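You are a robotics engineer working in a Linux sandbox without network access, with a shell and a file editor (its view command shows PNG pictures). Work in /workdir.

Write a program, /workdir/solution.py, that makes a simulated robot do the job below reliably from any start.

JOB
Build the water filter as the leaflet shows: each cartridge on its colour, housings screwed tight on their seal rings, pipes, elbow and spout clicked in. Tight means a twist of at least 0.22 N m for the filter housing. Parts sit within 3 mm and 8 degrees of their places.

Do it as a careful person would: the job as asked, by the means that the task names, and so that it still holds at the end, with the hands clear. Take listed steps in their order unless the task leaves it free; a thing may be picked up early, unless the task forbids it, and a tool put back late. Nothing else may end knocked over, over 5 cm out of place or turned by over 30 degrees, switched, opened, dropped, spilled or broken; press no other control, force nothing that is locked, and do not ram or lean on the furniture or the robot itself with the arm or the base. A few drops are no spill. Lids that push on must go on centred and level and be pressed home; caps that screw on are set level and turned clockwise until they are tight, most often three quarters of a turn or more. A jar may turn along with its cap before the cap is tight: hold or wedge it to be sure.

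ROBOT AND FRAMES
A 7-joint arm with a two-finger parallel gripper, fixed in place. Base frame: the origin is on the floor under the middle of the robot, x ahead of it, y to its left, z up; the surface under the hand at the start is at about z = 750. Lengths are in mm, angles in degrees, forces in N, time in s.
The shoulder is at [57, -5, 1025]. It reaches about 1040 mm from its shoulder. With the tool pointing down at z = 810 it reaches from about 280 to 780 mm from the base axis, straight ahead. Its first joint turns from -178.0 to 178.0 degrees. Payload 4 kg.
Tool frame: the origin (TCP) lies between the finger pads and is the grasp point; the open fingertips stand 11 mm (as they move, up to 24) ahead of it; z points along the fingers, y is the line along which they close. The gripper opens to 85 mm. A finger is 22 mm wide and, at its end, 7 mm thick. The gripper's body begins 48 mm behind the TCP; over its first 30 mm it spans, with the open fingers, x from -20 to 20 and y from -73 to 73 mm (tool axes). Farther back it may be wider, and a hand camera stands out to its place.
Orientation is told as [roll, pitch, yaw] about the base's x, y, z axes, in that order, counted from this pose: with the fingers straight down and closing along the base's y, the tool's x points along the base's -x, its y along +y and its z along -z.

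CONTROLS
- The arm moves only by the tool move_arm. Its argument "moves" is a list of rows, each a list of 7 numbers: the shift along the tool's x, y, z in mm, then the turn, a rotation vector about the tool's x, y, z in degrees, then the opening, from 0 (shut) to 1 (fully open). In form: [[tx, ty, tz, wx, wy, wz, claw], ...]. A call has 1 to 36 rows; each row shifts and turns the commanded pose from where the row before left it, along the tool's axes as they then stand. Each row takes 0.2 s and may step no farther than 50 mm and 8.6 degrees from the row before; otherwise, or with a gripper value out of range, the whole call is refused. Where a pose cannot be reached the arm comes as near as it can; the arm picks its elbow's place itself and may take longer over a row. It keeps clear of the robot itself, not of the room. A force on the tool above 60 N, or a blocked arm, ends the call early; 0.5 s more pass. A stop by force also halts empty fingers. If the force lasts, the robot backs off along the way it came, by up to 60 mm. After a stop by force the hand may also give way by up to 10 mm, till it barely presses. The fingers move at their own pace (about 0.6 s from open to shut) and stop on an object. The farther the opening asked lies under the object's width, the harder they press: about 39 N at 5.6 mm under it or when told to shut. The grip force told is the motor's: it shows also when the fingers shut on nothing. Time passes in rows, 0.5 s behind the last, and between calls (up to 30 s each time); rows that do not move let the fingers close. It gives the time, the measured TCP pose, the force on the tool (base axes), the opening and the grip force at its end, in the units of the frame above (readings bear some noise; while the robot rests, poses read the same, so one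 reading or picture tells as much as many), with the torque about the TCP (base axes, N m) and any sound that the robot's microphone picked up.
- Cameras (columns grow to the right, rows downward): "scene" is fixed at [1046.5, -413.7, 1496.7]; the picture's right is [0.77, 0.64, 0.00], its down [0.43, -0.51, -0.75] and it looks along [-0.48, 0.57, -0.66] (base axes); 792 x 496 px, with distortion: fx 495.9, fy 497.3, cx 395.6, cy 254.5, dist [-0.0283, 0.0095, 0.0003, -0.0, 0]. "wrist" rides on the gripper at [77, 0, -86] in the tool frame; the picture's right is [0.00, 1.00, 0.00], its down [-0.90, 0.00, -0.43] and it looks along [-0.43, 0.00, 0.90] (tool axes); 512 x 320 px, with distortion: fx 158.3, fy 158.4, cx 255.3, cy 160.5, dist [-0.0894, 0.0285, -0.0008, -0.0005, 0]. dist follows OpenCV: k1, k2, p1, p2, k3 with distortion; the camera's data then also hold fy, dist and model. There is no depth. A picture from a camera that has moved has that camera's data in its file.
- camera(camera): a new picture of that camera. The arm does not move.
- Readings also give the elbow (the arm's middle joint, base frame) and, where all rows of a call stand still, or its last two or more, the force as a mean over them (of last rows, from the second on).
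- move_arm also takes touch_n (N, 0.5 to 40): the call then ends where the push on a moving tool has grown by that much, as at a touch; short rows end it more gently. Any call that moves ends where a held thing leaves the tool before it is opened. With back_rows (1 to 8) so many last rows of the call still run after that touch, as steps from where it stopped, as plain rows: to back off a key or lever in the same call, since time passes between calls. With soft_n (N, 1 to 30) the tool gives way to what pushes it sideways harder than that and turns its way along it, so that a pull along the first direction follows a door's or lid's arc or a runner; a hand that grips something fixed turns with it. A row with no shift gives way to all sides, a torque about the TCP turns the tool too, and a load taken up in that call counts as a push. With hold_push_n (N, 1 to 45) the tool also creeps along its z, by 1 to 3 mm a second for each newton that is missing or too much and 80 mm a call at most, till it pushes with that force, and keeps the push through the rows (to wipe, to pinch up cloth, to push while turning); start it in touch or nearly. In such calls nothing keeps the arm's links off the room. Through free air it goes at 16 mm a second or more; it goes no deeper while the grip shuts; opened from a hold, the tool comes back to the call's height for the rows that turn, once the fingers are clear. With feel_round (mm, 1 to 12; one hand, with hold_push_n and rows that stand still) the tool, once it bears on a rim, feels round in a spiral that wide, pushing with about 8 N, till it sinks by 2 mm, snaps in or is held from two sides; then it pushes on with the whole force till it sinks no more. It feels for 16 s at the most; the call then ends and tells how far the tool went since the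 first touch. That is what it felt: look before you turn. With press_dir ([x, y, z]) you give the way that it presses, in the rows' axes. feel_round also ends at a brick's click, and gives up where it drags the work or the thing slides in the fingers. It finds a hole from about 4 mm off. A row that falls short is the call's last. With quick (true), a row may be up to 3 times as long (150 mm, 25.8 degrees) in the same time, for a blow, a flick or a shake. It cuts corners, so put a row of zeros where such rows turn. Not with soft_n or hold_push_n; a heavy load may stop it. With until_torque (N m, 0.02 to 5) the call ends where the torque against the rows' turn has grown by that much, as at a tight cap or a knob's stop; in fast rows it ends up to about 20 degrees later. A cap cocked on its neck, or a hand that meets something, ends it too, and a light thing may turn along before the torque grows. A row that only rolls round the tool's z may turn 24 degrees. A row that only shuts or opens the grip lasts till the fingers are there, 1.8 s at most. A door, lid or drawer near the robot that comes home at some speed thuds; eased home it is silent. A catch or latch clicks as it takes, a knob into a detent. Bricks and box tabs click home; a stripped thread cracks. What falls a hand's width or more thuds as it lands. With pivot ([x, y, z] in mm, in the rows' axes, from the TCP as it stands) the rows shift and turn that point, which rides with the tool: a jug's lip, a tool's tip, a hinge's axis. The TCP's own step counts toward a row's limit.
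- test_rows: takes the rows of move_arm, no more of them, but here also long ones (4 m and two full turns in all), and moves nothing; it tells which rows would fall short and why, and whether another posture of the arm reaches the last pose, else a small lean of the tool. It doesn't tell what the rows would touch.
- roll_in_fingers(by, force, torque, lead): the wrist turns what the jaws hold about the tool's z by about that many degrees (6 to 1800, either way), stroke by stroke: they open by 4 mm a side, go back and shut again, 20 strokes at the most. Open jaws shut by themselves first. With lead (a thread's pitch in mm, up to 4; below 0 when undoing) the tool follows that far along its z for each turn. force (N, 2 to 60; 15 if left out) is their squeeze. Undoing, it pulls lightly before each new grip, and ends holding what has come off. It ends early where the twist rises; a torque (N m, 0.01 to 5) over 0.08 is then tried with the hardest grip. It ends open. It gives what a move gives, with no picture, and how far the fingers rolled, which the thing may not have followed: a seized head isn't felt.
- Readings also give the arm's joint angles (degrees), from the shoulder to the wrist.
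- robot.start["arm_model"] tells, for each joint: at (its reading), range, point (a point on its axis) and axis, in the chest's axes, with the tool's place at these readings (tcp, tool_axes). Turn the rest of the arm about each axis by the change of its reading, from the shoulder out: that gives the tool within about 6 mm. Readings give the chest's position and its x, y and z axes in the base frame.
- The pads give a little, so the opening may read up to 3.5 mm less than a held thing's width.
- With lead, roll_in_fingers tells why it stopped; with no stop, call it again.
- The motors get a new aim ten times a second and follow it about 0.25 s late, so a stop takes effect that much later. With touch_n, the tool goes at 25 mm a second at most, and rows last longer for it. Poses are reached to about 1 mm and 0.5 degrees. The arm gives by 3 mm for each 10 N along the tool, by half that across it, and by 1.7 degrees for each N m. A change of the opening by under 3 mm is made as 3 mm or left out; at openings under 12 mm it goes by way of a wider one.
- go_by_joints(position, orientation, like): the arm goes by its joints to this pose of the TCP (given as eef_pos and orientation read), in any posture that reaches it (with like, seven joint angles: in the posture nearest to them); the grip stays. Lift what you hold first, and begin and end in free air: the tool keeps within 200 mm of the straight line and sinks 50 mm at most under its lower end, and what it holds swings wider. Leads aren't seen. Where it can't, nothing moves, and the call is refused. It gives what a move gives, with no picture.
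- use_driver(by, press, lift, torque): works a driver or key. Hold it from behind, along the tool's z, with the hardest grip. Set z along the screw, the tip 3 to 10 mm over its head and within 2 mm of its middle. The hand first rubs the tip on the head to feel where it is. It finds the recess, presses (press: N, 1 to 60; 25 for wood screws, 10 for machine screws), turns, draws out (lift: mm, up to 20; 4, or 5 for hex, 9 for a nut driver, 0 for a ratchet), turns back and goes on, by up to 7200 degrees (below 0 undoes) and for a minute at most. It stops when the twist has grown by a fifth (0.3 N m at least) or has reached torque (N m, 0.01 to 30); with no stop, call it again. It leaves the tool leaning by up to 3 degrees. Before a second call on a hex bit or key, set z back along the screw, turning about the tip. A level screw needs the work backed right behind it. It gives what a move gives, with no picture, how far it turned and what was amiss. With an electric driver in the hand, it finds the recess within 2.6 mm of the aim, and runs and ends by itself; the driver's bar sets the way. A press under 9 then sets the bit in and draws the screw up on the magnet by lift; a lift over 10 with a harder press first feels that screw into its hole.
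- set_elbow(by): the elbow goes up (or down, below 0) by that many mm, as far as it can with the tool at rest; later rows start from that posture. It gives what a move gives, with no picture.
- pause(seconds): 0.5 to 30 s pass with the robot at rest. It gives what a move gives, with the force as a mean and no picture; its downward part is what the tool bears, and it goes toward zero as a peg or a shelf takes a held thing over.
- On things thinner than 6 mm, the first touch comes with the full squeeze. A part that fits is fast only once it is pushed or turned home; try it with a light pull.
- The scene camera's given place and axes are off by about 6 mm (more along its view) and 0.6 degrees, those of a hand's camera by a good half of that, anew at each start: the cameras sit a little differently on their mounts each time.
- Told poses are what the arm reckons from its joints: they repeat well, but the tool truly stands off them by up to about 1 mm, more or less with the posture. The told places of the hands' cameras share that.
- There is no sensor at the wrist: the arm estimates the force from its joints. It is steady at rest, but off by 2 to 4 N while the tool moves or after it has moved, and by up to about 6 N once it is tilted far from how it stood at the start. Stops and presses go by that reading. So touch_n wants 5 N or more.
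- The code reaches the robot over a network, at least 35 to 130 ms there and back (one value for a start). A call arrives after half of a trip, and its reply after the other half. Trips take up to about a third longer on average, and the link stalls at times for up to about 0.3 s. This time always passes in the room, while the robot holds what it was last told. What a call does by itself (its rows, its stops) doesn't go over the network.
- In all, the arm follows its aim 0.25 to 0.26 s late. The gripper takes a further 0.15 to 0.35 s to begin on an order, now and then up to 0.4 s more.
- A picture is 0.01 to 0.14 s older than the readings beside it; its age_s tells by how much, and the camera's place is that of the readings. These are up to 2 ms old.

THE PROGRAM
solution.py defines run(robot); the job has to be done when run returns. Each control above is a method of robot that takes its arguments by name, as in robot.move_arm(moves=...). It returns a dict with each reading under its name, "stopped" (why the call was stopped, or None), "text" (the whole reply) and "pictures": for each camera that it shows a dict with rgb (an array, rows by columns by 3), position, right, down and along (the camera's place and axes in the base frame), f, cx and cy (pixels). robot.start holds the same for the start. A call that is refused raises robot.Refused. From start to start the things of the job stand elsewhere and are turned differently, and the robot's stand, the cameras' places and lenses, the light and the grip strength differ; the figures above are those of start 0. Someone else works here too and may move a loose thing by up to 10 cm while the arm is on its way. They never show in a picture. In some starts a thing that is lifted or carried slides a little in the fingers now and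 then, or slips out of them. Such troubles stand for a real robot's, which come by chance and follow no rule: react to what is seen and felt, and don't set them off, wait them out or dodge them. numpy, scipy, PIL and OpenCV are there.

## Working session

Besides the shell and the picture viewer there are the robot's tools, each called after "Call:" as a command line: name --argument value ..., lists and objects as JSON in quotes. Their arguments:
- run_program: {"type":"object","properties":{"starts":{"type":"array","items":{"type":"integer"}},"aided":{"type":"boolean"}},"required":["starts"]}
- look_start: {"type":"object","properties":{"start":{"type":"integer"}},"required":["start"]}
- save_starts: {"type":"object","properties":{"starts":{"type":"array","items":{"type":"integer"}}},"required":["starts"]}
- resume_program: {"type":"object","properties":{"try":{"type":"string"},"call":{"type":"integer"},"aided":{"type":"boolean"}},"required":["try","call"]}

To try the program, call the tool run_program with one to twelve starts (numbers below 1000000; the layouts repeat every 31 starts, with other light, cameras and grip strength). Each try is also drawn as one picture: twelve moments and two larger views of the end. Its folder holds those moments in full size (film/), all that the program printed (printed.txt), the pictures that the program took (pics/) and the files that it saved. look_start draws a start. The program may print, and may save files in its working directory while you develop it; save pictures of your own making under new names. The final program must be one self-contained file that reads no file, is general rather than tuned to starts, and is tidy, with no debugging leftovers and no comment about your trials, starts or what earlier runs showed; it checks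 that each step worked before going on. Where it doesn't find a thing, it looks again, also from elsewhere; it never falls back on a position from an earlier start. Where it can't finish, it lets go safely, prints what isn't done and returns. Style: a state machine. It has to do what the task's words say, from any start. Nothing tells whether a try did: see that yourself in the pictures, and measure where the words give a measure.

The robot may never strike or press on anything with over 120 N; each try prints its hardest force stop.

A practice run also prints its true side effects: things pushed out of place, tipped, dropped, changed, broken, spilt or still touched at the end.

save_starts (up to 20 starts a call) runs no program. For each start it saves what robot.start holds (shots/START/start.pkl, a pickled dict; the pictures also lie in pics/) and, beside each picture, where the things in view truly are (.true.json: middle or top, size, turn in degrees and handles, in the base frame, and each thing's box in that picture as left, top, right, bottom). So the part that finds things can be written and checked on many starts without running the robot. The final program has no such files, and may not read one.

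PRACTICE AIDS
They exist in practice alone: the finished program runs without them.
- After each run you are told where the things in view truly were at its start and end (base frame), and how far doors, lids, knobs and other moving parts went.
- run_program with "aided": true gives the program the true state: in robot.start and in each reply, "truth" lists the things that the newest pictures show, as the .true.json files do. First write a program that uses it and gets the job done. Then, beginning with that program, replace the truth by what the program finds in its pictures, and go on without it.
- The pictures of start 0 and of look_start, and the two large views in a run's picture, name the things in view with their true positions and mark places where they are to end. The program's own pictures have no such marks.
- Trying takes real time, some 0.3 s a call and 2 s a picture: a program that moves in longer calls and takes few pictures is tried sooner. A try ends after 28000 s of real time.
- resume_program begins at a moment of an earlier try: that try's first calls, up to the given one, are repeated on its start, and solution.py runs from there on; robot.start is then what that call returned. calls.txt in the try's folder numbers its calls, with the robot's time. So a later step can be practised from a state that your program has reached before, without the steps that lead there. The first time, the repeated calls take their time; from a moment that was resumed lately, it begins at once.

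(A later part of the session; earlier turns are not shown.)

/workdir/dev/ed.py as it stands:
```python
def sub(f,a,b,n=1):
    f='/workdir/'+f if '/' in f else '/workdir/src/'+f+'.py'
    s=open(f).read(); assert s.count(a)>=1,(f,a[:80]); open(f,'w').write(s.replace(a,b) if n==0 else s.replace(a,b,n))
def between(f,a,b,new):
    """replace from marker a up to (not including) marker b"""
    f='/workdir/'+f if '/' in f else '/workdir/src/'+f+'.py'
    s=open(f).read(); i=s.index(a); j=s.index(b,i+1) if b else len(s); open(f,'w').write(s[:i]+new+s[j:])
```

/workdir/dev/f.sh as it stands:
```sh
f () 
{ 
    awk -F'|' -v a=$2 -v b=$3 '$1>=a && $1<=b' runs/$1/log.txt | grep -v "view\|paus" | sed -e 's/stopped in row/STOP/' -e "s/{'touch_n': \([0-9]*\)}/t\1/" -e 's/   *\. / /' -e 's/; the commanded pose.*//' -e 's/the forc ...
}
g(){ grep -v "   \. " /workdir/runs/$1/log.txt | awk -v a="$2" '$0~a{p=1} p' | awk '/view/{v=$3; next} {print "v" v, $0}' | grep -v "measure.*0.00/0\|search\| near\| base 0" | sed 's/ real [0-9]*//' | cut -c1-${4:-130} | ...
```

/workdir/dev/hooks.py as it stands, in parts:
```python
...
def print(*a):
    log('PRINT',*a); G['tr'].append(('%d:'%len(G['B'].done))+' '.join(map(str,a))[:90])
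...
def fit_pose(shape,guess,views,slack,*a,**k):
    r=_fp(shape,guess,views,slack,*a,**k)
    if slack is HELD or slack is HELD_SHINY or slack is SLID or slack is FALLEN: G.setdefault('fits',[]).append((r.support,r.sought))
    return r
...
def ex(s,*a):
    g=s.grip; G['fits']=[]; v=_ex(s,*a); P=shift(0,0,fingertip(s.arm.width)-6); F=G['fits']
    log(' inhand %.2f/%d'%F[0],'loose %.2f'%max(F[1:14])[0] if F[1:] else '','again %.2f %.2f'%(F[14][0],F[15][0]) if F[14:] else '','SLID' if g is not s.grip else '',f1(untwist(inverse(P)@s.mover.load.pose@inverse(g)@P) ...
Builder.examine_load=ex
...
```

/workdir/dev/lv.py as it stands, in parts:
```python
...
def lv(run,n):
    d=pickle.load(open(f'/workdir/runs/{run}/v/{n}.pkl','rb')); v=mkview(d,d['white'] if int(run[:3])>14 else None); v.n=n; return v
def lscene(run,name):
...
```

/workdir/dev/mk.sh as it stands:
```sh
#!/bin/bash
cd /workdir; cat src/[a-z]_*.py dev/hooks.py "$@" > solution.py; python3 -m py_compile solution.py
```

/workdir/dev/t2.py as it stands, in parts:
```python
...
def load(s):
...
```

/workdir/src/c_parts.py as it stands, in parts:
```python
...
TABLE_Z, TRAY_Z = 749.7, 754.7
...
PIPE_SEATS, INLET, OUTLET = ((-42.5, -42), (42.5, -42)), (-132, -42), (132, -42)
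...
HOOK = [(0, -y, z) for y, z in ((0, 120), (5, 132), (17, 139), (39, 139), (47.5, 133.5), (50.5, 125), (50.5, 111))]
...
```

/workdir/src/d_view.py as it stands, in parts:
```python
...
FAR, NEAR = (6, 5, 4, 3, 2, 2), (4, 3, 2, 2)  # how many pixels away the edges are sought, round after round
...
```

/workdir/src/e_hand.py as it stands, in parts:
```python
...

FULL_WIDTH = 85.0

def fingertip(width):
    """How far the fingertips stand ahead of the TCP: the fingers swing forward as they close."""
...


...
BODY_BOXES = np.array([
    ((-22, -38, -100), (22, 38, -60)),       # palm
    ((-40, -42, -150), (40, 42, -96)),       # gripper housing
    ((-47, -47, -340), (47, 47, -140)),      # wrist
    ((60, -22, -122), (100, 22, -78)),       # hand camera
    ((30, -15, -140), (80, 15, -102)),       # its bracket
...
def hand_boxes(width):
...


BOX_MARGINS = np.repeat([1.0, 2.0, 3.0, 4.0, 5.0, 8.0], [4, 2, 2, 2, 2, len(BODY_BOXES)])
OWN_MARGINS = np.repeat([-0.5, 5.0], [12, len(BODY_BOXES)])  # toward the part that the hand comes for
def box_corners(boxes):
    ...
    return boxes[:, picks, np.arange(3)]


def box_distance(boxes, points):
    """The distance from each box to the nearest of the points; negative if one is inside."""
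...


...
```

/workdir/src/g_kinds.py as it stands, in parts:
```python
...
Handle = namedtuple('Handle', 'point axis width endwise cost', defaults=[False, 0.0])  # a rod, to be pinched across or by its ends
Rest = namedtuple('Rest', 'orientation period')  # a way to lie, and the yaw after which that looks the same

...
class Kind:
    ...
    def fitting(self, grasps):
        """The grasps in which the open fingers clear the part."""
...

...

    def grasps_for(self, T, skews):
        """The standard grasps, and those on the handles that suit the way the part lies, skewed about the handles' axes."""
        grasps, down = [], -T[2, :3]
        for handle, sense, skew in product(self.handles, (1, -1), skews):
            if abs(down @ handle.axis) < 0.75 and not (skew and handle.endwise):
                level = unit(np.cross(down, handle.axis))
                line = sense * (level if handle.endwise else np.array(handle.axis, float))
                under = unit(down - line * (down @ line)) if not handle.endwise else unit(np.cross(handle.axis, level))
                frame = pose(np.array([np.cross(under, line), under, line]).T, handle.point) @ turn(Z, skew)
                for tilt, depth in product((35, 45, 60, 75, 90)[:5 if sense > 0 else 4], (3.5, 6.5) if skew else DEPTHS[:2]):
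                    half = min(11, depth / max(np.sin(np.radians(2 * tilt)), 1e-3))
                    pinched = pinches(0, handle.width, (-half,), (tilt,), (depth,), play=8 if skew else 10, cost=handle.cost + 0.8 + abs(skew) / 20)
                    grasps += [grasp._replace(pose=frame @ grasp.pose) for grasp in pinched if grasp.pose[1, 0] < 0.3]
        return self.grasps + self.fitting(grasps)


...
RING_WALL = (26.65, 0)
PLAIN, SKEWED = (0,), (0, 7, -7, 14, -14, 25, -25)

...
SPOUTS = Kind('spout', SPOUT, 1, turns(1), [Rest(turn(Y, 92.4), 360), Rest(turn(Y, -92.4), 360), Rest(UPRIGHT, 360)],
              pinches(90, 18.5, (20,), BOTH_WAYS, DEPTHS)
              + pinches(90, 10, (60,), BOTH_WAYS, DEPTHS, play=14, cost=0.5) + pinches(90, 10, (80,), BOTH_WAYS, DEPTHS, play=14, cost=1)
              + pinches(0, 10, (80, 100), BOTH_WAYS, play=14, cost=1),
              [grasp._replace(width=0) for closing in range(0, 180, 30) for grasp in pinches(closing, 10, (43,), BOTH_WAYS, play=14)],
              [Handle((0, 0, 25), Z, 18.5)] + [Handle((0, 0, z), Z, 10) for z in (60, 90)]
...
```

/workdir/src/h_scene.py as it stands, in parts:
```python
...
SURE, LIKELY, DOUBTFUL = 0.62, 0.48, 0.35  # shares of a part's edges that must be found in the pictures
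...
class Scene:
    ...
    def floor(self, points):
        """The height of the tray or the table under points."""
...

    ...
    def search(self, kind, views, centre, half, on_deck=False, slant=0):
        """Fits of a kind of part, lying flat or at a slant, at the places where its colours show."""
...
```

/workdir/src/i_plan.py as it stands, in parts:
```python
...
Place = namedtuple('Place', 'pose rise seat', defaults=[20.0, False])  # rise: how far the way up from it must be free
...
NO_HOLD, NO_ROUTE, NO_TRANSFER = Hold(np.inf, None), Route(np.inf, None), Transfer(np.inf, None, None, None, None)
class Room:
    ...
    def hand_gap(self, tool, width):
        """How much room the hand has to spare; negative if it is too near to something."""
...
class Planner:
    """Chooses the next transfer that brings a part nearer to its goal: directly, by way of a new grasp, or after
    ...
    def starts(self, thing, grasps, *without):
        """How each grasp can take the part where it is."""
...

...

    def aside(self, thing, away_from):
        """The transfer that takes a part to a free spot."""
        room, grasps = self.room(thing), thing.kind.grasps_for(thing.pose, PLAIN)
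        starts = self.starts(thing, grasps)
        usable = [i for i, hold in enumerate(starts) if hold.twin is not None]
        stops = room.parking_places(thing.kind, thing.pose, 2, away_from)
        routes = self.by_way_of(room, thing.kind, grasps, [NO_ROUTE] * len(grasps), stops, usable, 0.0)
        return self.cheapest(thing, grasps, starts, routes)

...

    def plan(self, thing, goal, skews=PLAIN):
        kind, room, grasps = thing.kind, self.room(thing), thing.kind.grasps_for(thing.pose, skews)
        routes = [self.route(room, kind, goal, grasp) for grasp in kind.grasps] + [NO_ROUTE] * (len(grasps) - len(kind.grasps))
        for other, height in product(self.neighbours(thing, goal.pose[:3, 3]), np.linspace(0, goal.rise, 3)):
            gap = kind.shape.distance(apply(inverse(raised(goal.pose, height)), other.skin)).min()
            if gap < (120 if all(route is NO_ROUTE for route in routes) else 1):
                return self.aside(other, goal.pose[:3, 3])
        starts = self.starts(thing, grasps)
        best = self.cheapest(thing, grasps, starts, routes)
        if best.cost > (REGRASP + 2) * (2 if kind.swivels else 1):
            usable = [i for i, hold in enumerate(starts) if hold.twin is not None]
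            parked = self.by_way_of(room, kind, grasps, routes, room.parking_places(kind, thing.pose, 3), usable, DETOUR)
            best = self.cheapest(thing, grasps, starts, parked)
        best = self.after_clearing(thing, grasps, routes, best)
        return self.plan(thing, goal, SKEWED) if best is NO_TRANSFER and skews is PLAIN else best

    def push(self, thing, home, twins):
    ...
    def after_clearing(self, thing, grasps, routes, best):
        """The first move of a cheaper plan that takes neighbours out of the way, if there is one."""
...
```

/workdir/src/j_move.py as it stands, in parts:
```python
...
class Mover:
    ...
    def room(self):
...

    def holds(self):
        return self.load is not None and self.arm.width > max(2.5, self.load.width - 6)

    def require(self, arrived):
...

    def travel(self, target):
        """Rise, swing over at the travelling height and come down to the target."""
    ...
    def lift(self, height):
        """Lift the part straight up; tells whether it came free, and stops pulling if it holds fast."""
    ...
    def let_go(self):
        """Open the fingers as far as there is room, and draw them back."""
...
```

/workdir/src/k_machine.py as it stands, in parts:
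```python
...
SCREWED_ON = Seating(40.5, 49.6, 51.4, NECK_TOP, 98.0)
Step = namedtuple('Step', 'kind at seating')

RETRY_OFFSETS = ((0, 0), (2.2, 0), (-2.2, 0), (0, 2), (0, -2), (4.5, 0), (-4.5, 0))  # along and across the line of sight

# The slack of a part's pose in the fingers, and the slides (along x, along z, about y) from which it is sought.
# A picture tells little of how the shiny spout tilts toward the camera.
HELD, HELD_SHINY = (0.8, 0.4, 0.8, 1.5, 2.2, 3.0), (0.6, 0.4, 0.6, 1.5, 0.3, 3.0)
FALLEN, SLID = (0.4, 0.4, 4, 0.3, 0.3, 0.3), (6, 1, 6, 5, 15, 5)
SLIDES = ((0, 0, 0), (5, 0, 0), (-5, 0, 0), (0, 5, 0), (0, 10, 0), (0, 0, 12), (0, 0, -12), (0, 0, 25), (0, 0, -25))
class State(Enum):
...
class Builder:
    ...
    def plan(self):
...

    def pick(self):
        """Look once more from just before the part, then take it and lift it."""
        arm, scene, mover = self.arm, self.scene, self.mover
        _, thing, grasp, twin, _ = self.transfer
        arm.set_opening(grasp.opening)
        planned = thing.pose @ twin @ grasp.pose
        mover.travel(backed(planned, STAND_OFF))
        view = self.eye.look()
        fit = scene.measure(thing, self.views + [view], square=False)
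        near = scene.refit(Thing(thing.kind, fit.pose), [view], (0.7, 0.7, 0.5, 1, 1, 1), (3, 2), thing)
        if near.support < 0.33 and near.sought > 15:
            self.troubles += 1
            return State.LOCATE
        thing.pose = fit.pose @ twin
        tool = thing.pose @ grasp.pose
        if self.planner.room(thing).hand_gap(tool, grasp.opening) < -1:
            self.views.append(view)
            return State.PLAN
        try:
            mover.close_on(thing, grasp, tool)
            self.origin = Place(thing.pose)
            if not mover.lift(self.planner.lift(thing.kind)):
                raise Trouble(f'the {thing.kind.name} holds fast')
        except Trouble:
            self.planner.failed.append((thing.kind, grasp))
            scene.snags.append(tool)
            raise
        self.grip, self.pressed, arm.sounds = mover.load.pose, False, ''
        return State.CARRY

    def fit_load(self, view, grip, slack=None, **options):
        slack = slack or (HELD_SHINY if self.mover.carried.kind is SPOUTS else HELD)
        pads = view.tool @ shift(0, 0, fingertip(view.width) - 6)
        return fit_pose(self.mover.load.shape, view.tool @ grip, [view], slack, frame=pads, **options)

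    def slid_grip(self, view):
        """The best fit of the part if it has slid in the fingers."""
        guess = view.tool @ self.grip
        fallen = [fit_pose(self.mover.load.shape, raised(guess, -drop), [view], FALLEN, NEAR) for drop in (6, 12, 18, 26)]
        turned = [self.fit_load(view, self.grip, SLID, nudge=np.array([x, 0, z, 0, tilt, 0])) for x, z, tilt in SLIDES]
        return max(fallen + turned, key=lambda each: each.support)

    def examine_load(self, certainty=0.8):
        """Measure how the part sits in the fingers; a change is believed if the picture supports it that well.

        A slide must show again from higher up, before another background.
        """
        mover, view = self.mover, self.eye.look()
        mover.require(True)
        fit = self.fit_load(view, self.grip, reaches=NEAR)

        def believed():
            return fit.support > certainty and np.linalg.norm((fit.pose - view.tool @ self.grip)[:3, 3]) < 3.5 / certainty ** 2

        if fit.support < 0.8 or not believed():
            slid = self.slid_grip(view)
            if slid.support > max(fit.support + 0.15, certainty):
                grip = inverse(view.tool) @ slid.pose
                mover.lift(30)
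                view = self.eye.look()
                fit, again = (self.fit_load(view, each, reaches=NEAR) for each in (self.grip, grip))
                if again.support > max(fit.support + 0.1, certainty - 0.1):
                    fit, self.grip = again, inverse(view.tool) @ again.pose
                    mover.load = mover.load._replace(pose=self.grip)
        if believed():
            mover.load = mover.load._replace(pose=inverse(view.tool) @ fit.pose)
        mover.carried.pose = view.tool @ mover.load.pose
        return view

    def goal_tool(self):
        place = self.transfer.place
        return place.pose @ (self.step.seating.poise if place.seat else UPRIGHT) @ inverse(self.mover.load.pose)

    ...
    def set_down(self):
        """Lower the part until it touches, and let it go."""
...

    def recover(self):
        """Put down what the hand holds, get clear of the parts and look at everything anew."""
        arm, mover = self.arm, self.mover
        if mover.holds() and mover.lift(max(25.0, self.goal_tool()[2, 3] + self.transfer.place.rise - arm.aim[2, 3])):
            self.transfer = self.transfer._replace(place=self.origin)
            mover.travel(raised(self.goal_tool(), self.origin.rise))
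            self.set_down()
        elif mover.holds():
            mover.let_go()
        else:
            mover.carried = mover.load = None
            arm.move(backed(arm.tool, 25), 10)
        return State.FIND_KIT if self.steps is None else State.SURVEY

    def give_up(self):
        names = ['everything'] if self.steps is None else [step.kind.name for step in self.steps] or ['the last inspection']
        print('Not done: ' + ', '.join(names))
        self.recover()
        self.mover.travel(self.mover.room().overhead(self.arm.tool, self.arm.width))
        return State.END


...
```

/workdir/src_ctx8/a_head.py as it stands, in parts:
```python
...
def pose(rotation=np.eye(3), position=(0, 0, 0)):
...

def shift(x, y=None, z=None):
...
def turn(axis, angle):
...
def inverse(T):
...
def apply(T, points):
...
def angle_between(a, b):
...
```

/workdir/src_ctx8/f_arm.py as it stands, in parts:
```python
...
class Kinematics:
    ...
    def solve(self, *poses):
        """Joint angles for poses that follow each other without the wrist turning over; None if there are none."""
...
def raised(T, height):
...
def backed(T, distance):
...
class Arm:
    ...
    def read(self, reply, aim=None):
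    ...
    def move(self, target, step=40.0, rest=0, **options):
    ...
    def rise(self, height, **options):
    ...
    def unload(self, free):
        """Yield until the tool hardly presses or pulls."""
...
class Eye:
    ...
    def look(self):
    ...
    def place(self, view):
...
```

```bash
cd /workdir; python3 - <<'E'
import pickle,numpy as np
R=sum([pickle.load(open(f'/tmp/ih{i}.pkl','rb')) for i in (1,2)],[])
for r in R:
    if r['run']=='023_start145' and r['k']==2 and r['n']>94: print(r['n'],r['state'][:4],'up%.1f nom %.2f mv%.0f'%(r['up'],r['nom'],r['mv']),'fal %.2f dz%.0f tur %.2f'%(r['fal'],r['dz'],r['tur']) if 'fal' in r else '',end=' | ')
E
. dev/f.sh; g 023_start145 "PICK 7" 200 110 | grep "inhand\|PRINT" | sed -n '12,50p' | cut -c1-100 | awk 'NR<5 || NR>10' | head -24
```

```text
108 carr up1.0 nom 0.79 mv1 fal 0.75 dz-1 tur 0.80 | 109 carr up1.0 nom 0.87 mv1  | 110 seat up1.0 nom 0.90 mv1  | 111 seat up1.0 nom 0.96 mv2  | 112 seat up1.0 nom 0.93 mv1  | 113 seat up1.0 nom 0.95 mv1  | 114 seat up1.0 nom 0.87 mv0  | 115 seat up1.0 nom 0.95 mv1  | 116 seat up1.0 nom 0.89 mv1  | 117 seat up1.0 nom 0.78 mv1 fal 0.77 dz1 tur 0.97 | 118 set_ up1.0 nom 0.90 mv2  | 146 carr up-0.1 nom 0.75 mv3 fal 0.73 dz-3 tur 0.76 | 147 carr up-0.1 nom 0.77 mv3 fal 0.79 dz-3 tur 0.78 | 148 seat up1.0 nom 0.89 mv11 fal 0.56 dz-18 tur 0.93 | 149 seat up1.0 nom 0.92 mv13 fal 0.63 dz-9 tur 0.97 | 150 seat up1.0 nom 0.86 mv14 fal 0.55 dz-6 tur 0.90 | 151 seat up1.0 nom 0.90 mv12 fal 0.43 dz-10 tur 0.97 | 152 seat up1.0 nom 0.93 mv13 fal 0.55 dz-6 tur 0.89 | 153 seat up1.0 nom 0.88 mv13 fal 0.53 dz-21 tur 0.94 | 154 seat up1.0 nom 0.95 mv14 fal 0.53 dz-7 tur 0.91 | 155 seat up1.0 nom 0.93 mv13 fal 0.49 dz-1 tur 0.93 | 156 set_ up-0.1 nom 0.66 mv3 fal 0.76 dz0 tur 0.77 | 170 carr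 up-0.1 nom 0.73 mv2 fal 0.70 dz-12 tur 0.73 | 171 carr up-0.1 nom 0.77 mv1 fal 0.75 dz-2 tur 0.79 | 172 seat up1.0 nom 0.93 mv2  | 173 seat up1.0 nom 0.94 mv3  | v109 625|895  inhand 0.30/74 loose 0.73 again 0.27 0.67 SLID [-12.0 0.2 1.4 0.5 -32.8 1.8]
v110 630|905  inhand 0.74/59 loose 0.78   [0.0 0.0 -0.0 0.0 0.0 0.0]
v111 633|908  inhand 0.74/57 loose 0.75   [0.0 0.0 -0.0 0.0 0.0 0.0]
v112 647|924  inhand 0.74/58 loose 0.79   [0.0 0.0 -0.0 0.0 0.0 0.0]
v118 735|1034  inhand 0.72/57 loose 0.67   [-0.1 0.1 -0.1 0.4 0.1 1.0]
v132 802|1124 PRINT PICK: the carbon cartridge slipped out of the fingers
v147 857|1194  inhand 0.59/133 loose 0.80 again 0.61 0.88 SLID [-9.9 0.1 9.9 -0.3 -1.5 0.3]
v148 863|1210  inhand 0.86/135 loose 0.93   [0.0 -0.0 -0.0 0.0 0.0 0.0]
v149 866|1213  inhand 0.89/137 loose 0.97   [0.0 -0.0 -0.0 0.0 0.0 0.0]
v150 877|1230  inhand 0.89/138 loose 0.91   [0.0 -0.0 -0.0 0.0 0.0 0.0]
v151 888|1247  inhand 0.92/140 loose 0.96   [0.0 -0.0 -0.0 0.0 0.0 0.0]
v152 899|1264  inhand 0.90/138 loose 0.93   [0.0 -0.0 -0.0 0.0 0.0 0.0]
v153 911|1282  inhand 0.89/139 loose 0.96   [0.0 -0.0 -0.0 0.0 0.0 0.0]
v154 921|1298  inhand 0.92/139 loose 0.93   [0.0 -0.0 -0.0 0.0 0.0 0.0]
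v155 932|1315  inhand 0.93/140 loose 0.92   [0.0 -0.0 -0.0 0.0 0.0 0.0]
v155 942|1332 PRINT SEAT: the carbon cartridge does not go into its seat
v156 949|1351  inhand 0.77/136 loose 0.81   [-0.1 0.2 -0.7 -1.3 0.9 1.0]
v171 1014|1450  inhand 0.54/136 loose 0.76 again 0.63 0.69  [-0.4 0.8 0.8 -1.5 -2.4 -0.2]
v172 1019|1462  inhand 0.95/135    [0.3 -0.3 0.5 0.8 1.5 -0.0]
v173 1022|1465  inhand 0.93/135    [0.4 -0.3 0.4 0.7 2.0 -0.1]
v179 1061|1516  inhand 0.83/112    [-0.0 0.4 0.1 0.2 -0.5 0.2]
v180 1066|1527  inhand 0.83/115    [-0.1 0.2 0.5 0.1 0.2 0.1]
v181 1069|1529  inhand 0.79/115 loose 0.79   [-0.1 0.2 0.5 0.1 0.2 0.1]
v187 1107|1571  inhand 0.98/50    [0.3 0.2 0.4 -0.2 -0.4 -0.0]
```

```bash
cd /workdir; python3 - <<'E'
exec(open('/workdir/dev/ed.py').read())
between('k_machine',"    def fit_load(self","    def goal_tool(self)",'''    def fit_load(self, view, grip, slack=None, **options):
        slack = slack or (HELD_SHINY if self.mover.carried.kind is SPOUTS else HELD)
        pads = view.tool @ shift(0, 0, fingertip(view.width) - 6)
        return fit_pose(self.mover.load.shape, view.tool @ grip, [view], slack, frame=pads, **options)

    def kept_grip(self, view, grip, certainty):
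        """The fit of the part if it still sits as in `grip`; one that strays far from that has no support."""
        fit = self.fit_load(view, grip, reaches=NEAR)
        strayed = np.linalg.norm((fit.pose - view.tool @ grip)[:3, 3]) > 3.5 / certainty ** 2
        return fit._replace(support=0.0) if strayed else fit

    def slid_grip(self, view):
        """The best fit of the part if it has slid in the fingers: most likely straight down, else by turning."""
        guess, shiny = view.tool @ self.grip, self.mover.carried.kind is SPOUTS
        fits = [self.fit_load(view, self.grip, reaches=NEAR)]
        if not shiny or angle_between(guess[:3, 2], Z) < 45:
            fits += [fit_pose(self.mover.load.shape, raised(guess, -drop), [view], FALLEN, NEAR) for drop in (6, 12, 18, 26)]
        if not shiny:
            turned = [self.fit_load(view, self.grip, SLID, nudge=np.array([x, 0, z, 0, tilt, 0])) for x, z, tilt in SLIDES]
            fits += [fit._replace(support=fit.support - 0.15) for fit in turned]
        return max(fits, key=lambda each: each.support)

    def examine_load(self, certainty=0.8):
        """Measure how the part sits in the fingers; a small change is believed if the picture supports it that well.

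        A slide must show again from higher up, before another background.
        """
        mover, view = self.mover, self.eye.look()
        mover.require(True)
        fit = self.kept_grip(view, self.grip, certainty)
        slid = self.slid_grip(view) if fit.support < 0.8 else fit
        if slid.support > max(fit.support + 0.15, SURE):
            grip = inverse(view.tool) @ slid.pose
            mover.lift(30)
            view = self.eye.look()
            fit, again = (self.kept_grip(view, each, certainty) for each in (self.grip, grip))
            if again.support > max(fit.support + 0.1, SURE):
                fit, self.grip = again, inverse(view.tool) @ again.pose
                mover.load = mover.load._replace(pose=self.grip)
        if fit.support > certainty:
            mover.load = mover.load._replace(pose=inverse(view.tool) @ fit.pose)
        mover.carried.pose = view.tool @ mover.load.pose
        return view

''')
sub('k_machine',"(0.6, 0.4, 0.6, 1.5, 0.3, 3.0)","(0.1, 0.4, 0.1, 1.5, 0.1, 3.0)")
sub('k_machine',"# A picture tells little of how the shiny spout tilts toward the camera.","# A picture tells little of how far the shiny spout is from the camera.")
sub('k_machine',"            self.origin = Place(thing.pose)\n","            self.origin = Origin(thing.pose, tool)\n")
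sub('k_machine',"Step = namedtuple('Step', 'kind at seating')\n","Step = namedtuple('Step', 'kind at seating')\nOrigin = namedtuple('Origin', 'pose tool')  # where a part was taken, and how the hand stood\n")
between('k_machine',"    def recover(self):","    def give_up(self)",'''    def way_back(self):
        """Where to put the held part down again: as it lay before or, if it has slid too far, with the hand as it stood."""
        load, origin = self.mover.load, self.origin
        tool = origin.pose @ inverse(load.pose)
        if self.arm.kinematics.solve(tool, raised(tool, 20)) is not None and self.mover.room().hand_gap(tool, load.width) > -1:
            return Place(origin.pose)
        before, now = (apply(T, load.shape.skin)[:, 2].min() for T in (origin.pose, origin.tool @ load.pose))
        return Place(raised(origin.tool @ load.pose, max(before - now, 0.0)))

    def recover(self):
        """Put down what the hand holds, get clear of the parts and look at everything anew."""
        arm, mover = self.arm, self.mover
        if not mover.holds():
            mover.carried = mover.load = None
            arm.move(backed(arm.tool, 25), 10)
        elif self.origin and mover.lift(max(25.0, self.goal_tool()[2, 3] + self.transfer.place.rise - arm.aim[2, 3])):
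            self.transfer, self.origin = self.transfer._replace(place=self.way_back()), None
            mover.travel(raised(self.goal_tool(), self.transfer.place.rise))
            self.set_down()
        else:
            free = arm.force if np.linalg.norm(arm.force) < 6 else np.zeros(3)
            arm.rise(-200, step=8, touch_n=8)
            arm.unload(free)
            mover.let_go()
        return State.FIND_KIT if self.steps is None else State.SURVEY

''')
sub('dev/hooks.py',"""'loose %.2f'%max(F[1:14])[0] if F[1:] else '','again %.2f %.2f'%(F[14][0],F[15][0]) if F[14:] else '',""","""'loose %.2f'%max(F[1:15])[0] if F[1:] else '','again %.2f %.2f'%(F[-2][0],F[-1][0]) if G['n']>n0+1 else '',""")
sub('dev/hooks.py',"g=s.grip; G['fits']=[];","g=s.grip; n0=G['n']; G['fits']=[];")
E
grep -n "origin" src/*.py dev/vr.py
```

```text
src/a_head.py:63:    """The motion T, carried out about a point instead of the origin."""
src/d_w_search.py:35:        """How well a pattern of marks, turned by yaw, fits with its origin at each place of the grid."""
src/d_w_search.py:90:    """The shape's pose when it rests in an orientation on a floor, with its middle over the origin."""
src/k_machine.py:58:        self.part = self.transfer = self.origin = self.grip = None
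src/k_machine.py:233:            self.origin = Origin(thing.pose, tool)
src/k_machine.py:536:        load, origin = self.mover.load, self.origin
src/k_machine.py:537:        tool = origin.pose @ inverse(load.pose)
src/k_machine.py:539:            return Place(origin.pose)
src/k_machine.py:540:        before, now = (apply(T, load.shape.skin)[:, 2].min() for T in (origin.pose, origin.tool @ load.pose))
src/k_machine.py:541:        return Place(raised(origin.tool @ load.pose, max(before - now, 0.0)))
src/k_machine.py:549:        elif self.origin and mover.lift(max(25.0, self.goal_tool()[2, 3] + self.transfer.place.rise - arm.aim[2, 3])):
src/k_machine.py:550:            self.transfer, self.origin = self.transfer._replace(place=self.way_back()), None
dev/vr.py:27:        sc.base=d['base']; b.part=sc.things[d['part']]; b.grip=d['load'][1]; b.arm.opening=0.0; b.origin=Place(b.part.pose)
```

```bash
cd /workdir; python3 - <<'E'
exec(open('/workdir/dev/ed.py').read())
sub('k_machine',"""        if not mover.holds():
            mover.carried = mover.load = None
            arm.move(backed(arm.tool, 25), 10)
        elif self.origin and mover.lift(max(25.0, self.goal_tool()[2, 3] + self.transfer.place.rise - arm.aim[2, 3])):""","""        if not mover.load or arm.width < SHUT:
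            mover.carried = mover.load = None
            arm.move(backed(arm.tool, 25), 10)
        elif mover.holds() and self.origin and mover.lift(max(25.0, self.goal_tool()[2, 3] + self.transfer.place.rise - arm.aim[2, 3])):""")
sub('j_move',"max(2.5, self.load.width - 6)","max(SHUT, self.load.width - 6)")
sub('e_hand',"FULL_WIDTH = 85.0","FULL_WIDTH, SHUT = 85.0, 2.5")
sub('dev/vr.py',"b.origin=Place(b.part.pose)","b.origin=None")
E
cat dev/t6.py; python3 dev/t2.py 1 > /tmp/a.txt & python3 dev/t6.py 023_start145 023_start125 022_start129 023_start150 023_start132; wait; cat /tmp/a.txt
```

```text
# offline: first survey of logged runs against the truth.  t6.py run ...
exec(open('/workdir/dev/lv.py').read().split("if __name__")[0])
for r in sys.argv[1:]:
    s=int(r.split('start')[1])%31
    V=[lv(r,n) for n in range(2,17)]; sc,kin,_,d=lscene(r,'step0')
    for v in V: v.pose=v.told@d['correction']; v.tool=v.told@inverse(d['told_mount']); mask_hand(v,v.tool,v.width)
    sc.things=[]; t0=time.time(); sc.find_missing(V,sc.tray[:3,3],600)
    C=np.array([t['centre'] for t in things(s)],float)
    print(r,'%.0fs'%(time.time()-t0),'missing',[k.name for k in KINDS if sc.missing(k)],'off',[(t.kind.name,t.middle) for t in sc.things if np.linalg.norm(C-t.middle,axis=1).min()>5])
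023_start145 15s missing [] off []
023_start125 15s missing [] off []
022_start129 18s missing [] off []
023_start150 15s missing [] off []
023_start132 15s missing [] off []
L1 elb-park(10.8 w15 9>9) elb(5.0 w36 59>30) spo:NONE  t47
```

```bash
cd /workdir; cat > /tmp/t.py <<'E'
exec(open('/workdir/dev/lv.py').read().split("if __name__")[0])
run='023_start125'
sc,kin,part,d=lscene(run,'plan138'); sc.tray=shift(552.2,356.7,TRAY_Z)@turn(Z,-47)
P=Planner(sc,kin); room=P.room(part)
for skews in (PLAIN,SKEWED):
    G=part.kind.grasps_for(part.pose,skews); st=P.starts(part,G)
    ok=[(g,h) for g,h in zip(G,st) if h.twin is not None]
    print(len(G),len(ok))
    for g,h in ok[:10]:
        T=part.pose@g.pose; print(g.width,apply(g.pose,(0,0,fingertip(g.width))).round(),'lean %d cost %.1f %.1f gap %.1f'%(angle_between(T[:3,2],-Z),g.cost,h.cost,room.hand_gap(T,g.opening)))
rows=[]
for g in G:
    T=part.pose@g.pose
    if angle_between(T[:3,2],-Z)<70 and kin.solve(T) is not None:
        boxes=hand_boxes(g.opening); c=apply(T,box_corners(boxes)); fl=(c[...,2]-sc.floor(c)).min(1)-BOX_MARGINS; bd=box_distance(boxes,apply(inverse(T),room.points))-BOX_MARGINS
        rows.append((min(fl.min(),bd.min()),g.width,apply(g.pose,(0,0,fingertip(g.width))).round().tolist(),int(angle_between(T[:3,2],-Z)),fl.min().round(1),fl.argmin(),bd.min().round(1),bd.argmin()))
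for r in sorted(rows,key=lambda r:-r[0])[:14]: print('%.1f'%r[0],*r[1:])
print(apply(part.pose,[(0,0,0),(0,0,120)]).round(), apply(inverse(sc.tray)@part.pose,[(0,0,0),(0,0,120),HOOK[-1]]).round())
E
python3 /tmp/t.py
```

```text
417 0
1403 0
-2.4 10 [-2.0, -20.0, 140.0] 46 5.1 0 -2.4 3
-2.4 10 [1.0, -23.0, 139.0] 32 4.1 1 -2.4 2
-2.4 10 [1.0, -23.0, 139.0] 32 4.1 0 -2.4 3
-2.4 10 [-4.0, -20.0, 141.0] 60 5.6 0 -2.4 3
-2.6 10 [-2.0, -20.0, 140.0] 50 2.4 0 -2.6 0
-3.3 10 [-1.0, -20.0, 139.0] 60 2.7 0 -3.3 3
-3.3 17 [-2.0, -37.0, 141.0] 51 -3.0 0 -3.3 3
-3.5 10 [-4.0, -20.0, 140.0] 59 7.4 0 -3.5 3
-3.5 10 [-2.0, -20.0, 139.0] 44 6.9 0 -3.5 3
-3.6 10 [1.0, -22.0, 139.0] 46 1.8 0 -3.6 3
-3.6 14 [-5.0, -3.0, 133.0] 64 11.1 0 -3.6 3
-3.7 10 [3.0, -27.0, 138.0] 32 0.3 1 -3.7 1
-3.7 10 [3.0, -27.0, 138.0] 32 0.3 0 -3.7 0
-3.8 10 [-4.0, -20.0, 141.0] 63 2.8 18 -3.8 18
[[840. 313. 759.]
 [897. 208. 773.]] [[228. 181.   4.]
 [343. 151.  18.]
 [324. 105.   5.]]
```

```bash
cd /workdir; for r in runs/02[23]*; do awk -v r=${r:5} '/ [A-Z_]{4,} [0-9]/ || / [A-Z][A-Z][A-Z][A-Z_]+ [0-9]/{st=$2" "$3} /search/ && st~/LOCATE/{print r, st, $3,$4, $(NF>9?9:NF)}' $r/log.txt | head -3; grep -h "measure" $r/log.txt | python3 -c "
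import sys,re,numpy as np
for l in sys.stdin:
    m=re.search(r'(\d\.\d\d)/\d+ moved \[(.*?)\]',l); v=np.array(m.group(2).split(),float)
    if np.hypot(*v[:2])>5 and float(m.group(1))>.48: print('   $r',l[:90].strip())
" | head -3; done; sed -n '/def grasps_for/,/return self.grasps/p' src/g_kinds.py | head -0
```

```text
   runs/022_start148 189|274  measure elbow 0.92/140 moved [4.2 -4.4 0.5] at [172.1 497.2 758.1] up [-0.01, 1.0
023_start132 LOCATE 2 elbow (False, '0.71[408.7
   runs/023_start140 212|306  measure elbow 0.91/134 moved [-0.5 -12.1 0.0] at [149.3 507.1 757.6] up [-0.0, 1.
   runs/023_start141 185|277  measure elbow 0.98/135 moved [-2.2 -7.3 0.0] at [220.3 510.8 757.6] up [-0.0, 1.0Traceback (most recent call last):
  File "<string>", line 4, in <module>
    m=re.search(r'(\d\.\d\d)/\d+ moved \[(.*?)\]',l); v=np.array(m.group(2).split(),float)
                                                                 ^^^^^^^
AttributeError: 'NoneType' object has no attribute 'group'
Traceback (most recent call last):
  File "<string>", line 4, in <module>
    m=re.search(r'(\d\.\d\d)/\d+ moved \[(.*?)\]',l); v=np.array(m.group(2).split(),float)
                                                                 ^^^^^^^
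AttributeError: 'NoneType' object has no attribute 'group'
Traceback (most recent call last):
  File "<string>", line 4, in <module>
    m=re.search(r'(\d\.\d\d)/\d+ moved \[(.*?)\]',l); v=np.array(m.group(2).split(),float)
                                                                 ^^^^^^^
AttributeError: 'NoneType' object has no attribute 'group'
Traceback (most recent call last):
  File "<string>", line 4, in <module>
    m=re.search(r'(\d\.\d\d)/\d+ moved \[(.*?)\]',l); v=np.array(m.group(2).split(),float)
                                                                 ^^^^^^^
AttributeError: 'NoneType' object has no attribute 'group'
Traceback (most recent call last):
  File "<string>", line 4, in <module>
    m=re.search(r'(\d\.\d\d)/\d+ moved \[(.*?)\]',l); v=np.array(m.group(2).split(),float)
                                                                 ^^^^^^^
AttributeError: 'NoneType' object has no attribute 'group'
Traceback (most recent call last):
  File "<string>", line 4, in <module>
    m=re.search(r'(\d\.\d\d)/\d+ moved \[(.*?)\]',l); v=np.array(m.group(2).split(),float)
                                                                 ^^^^^^^
AttributeError: 'NoneType' object has no attribute 'group'
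Traceback (most recent call last):
  File "<string>", line 4, in <module>
    m=re.search(r'(\d\.\d\d)/\d+ moved \[(.*?)\]',l); v=np.array(m.group(2).split(),float)
                                                                 ^^^^^^^
AttributeError: 'NoneType' object has no attribute 'group'
Traceback (most recent call last):
  File "<string>", line 4, in <module>
    m=re.search(r'(\d\.\d\d)/\d+ moved \[(.*?)\]',l); v=np.array(m.group(2).split(),float)
                                                                 ^^^^^^^
AttributeError: 'NoneType' object has no attribute 'group'
Traceback (most recent call last):
  File "<string>", line 4, in <module>
    m=re.search(r'(\d\.\d\d)/\d+ moved \[(.*?)\]',l); v=np.array(m.group(2).split(),float)
                                                                 ^^^^^^^
AttributeError: 'NoneType' object has no attribute 'group'
Traceback (most recent call last):
  File "<string>", line 4, in <module>
    m=re.search(r'(\d\.\d\d)/\d+ moved \[(.*?)\]',l); v=np.array(m.group(2).split(),float)
                                                                 ^^^^^^^
AttributeError: 'NoneType' object has no attribute 'group'
Traceback (most recent call last):
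  File "<string>", line 4, in <module>
    m=re.search(r'(\d\.\d\d)/\d+ moved \[(.*?)\]',l); v=np.array(m.group(2).split(),float)
                                                                 ^^^^^^^
AttributeError: 'NoneType' object has no attribute 'group'
```

```bash
cd /workdir; . dev/f.sh; grep -n "LOCATE 2" -A14 runs/023_start132/log.txt | grep -v "  \. \|view" | cut -c1-150 | head -12
```

```text
196:146|225 LOCATE 2 elbow real 387
204-153|234  measure elbow 0.83/131 moved [-0.9 -1.0 -0.6] at [349.7 488.7 762.6] up [0.0, 1.0, 0.0]
205-153|234 PLAN 2 elbow real 398
206-153|234  plan elbow park cost 13.8 w15 gc1.9 lean 0>0 r 608>533
207-153|234 PICK 2 elbow real 402
--
216:159|250 LOCATE 2 elbow real 418
225-167|260  measure elbow 0.00/131 moved [-0.0 0.0 -0.0] at [349.7 488.7 762.6] up [-0.0, 1.0, -0.0]
226-167|260  search elbow (False, 0) ['0.86[400.3 468.0 763.5]', '0.71[408.7 473.3 753.1]', '0.36[403.0 471.7 765.7]', '0.29[410.3 479.5 766.4]']
227-167|260 NEXT_STEP 2 elbow real 429
228:167|260 LOCATE 2 elbow real 429
236-174|268  measure elbow 0.82/130 moved [-0.3 0.4 -0.9] at [399.9 468.4 762.6] up [0.0, 1.0, 0.0]
```

```bash
cd /workdir; python3 - <<'E'
exec(open('/workdir/dev/ed.py').read())
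sub('g_kinds',"def grasps_for(self, T, skews):","def grasps_for(self, T, effort):")
sub('g_kinds',"product(self.handles, (1, -1), skews):","product(self.handles, (1, -1), effort.skews):")
sub('g_kinds',"        return self.grasps + self.fitting(grasps)\n","        return [grasp._replace(opening=min(grasp.opening, grasp.width + effort.play)) for grasp in self.grasps + self.fitting(grasps)]\n")
sub('g_kinds',"PLAIN, SKEWED = (0,), (0, 7, -7, 14, -14, 25, -25)","SKEWS = (0, 7, -7, 14, -14, 25, -25)\nPLAIN, SKEWED, CRAMPED = Effort((0,), 14), Effort(SKEWS, 14), Effort(SKEWS, 4)")
sub('g_kinds',"Rest = namedtuple(","Effort = namedtuple('Effort', 'skews play')  # how widely grasps are sought, and how much wider than the part the fingers open\nRest = namedtuple(")
sub('i_plan',"def plan(self, thing, goal, skews=PLAIN):","def plan(self, thing, goal):\n        transfers = (self.plan_with(thing, goal, effort) for effort in (PLAIN, SKEWED, CRAMPED))\n        return next((transfer for transfer in transfers if transfer is not NO_TRANSFER), NO_TRANSFER)\n\n    def plan_with(self, thing, goal, effort):")
sub('i_plan',"thing.kind.grasps_for(thing.pose, skews)","thing.kind.grasps_for(thing.pose, effort)")
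sub('i_plan',"""        best = self.after_clearing(thing, grasps, routes, best)
        return self.plan(thing, goal, SKEWED) if best is NO_TRANSFER and skews is PLAIN else best
""","""        return self.after_clearing(thing, grasps, routes, best)
""")
sub('i_plan',"    def aside(self, thing, away_from):","    def aside(self, thing, away_from, effort=PLAIN):")
sub('i_plan',"room, grasps = self.room(thing), thing.kind.grasps_for(thing.pose, PLAIN)","room, grasps = self.room(thing), thing.kind.grasps_for(thing.pose, effort)")
sub('i_plan',"return self.aside(other, goal.pose[:3, 3])","return self.aside(other, goal.pose[:3, 3], effort)")
sub('e_hand',"np.repeat([1.0, 2.0, 3.0, 4.0, 5.0, 8.0], [4, 2, 2, 2, 2, len(BODY_BOXES)])","np.repeat([1.0, 0.3, 2.0, 3.0, 4.0, 5.0, 8.0], [2] * 6 + [len(BODY_BOXES)])")
E
cat > /tmp/t.py <<'E'
exec(open('/workdir/dev/lv.py').read().split("if __name__")[0])
run='023_start125'
sc,kin,part,d=lscene(run,'plan138'); sc.tray=shift(552.2,356.7,TRAY_Z)@turn(Z,-47)
P=Planner(sc,kin); t0=time.time()
tr=P.plan(part,Place(sc.base@shift(*OUTLET,38.3),27,True)); g=tr.grasp
print(tr.cost,g and (g.width,g.opening,apply(g.pose,(0,0,fingertip(g.width))).round(),angle_between((part.pose@g.pose)[:3,2],-Z)),time.time()-t0)
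E
python3 /tmp/t.py & python3 dev/t2.py 1; wait
```

```text
inf None 28.207516193389893
L1 elb-park(10.8 w15 9>9) elb(5.0 w36 59>30) spo-park(21.7 w10 38>38 t28) spo(7.8 w18 32>60) t9:sw-135(w10 l15) t3:sw-111(w14 l19)  t81
```

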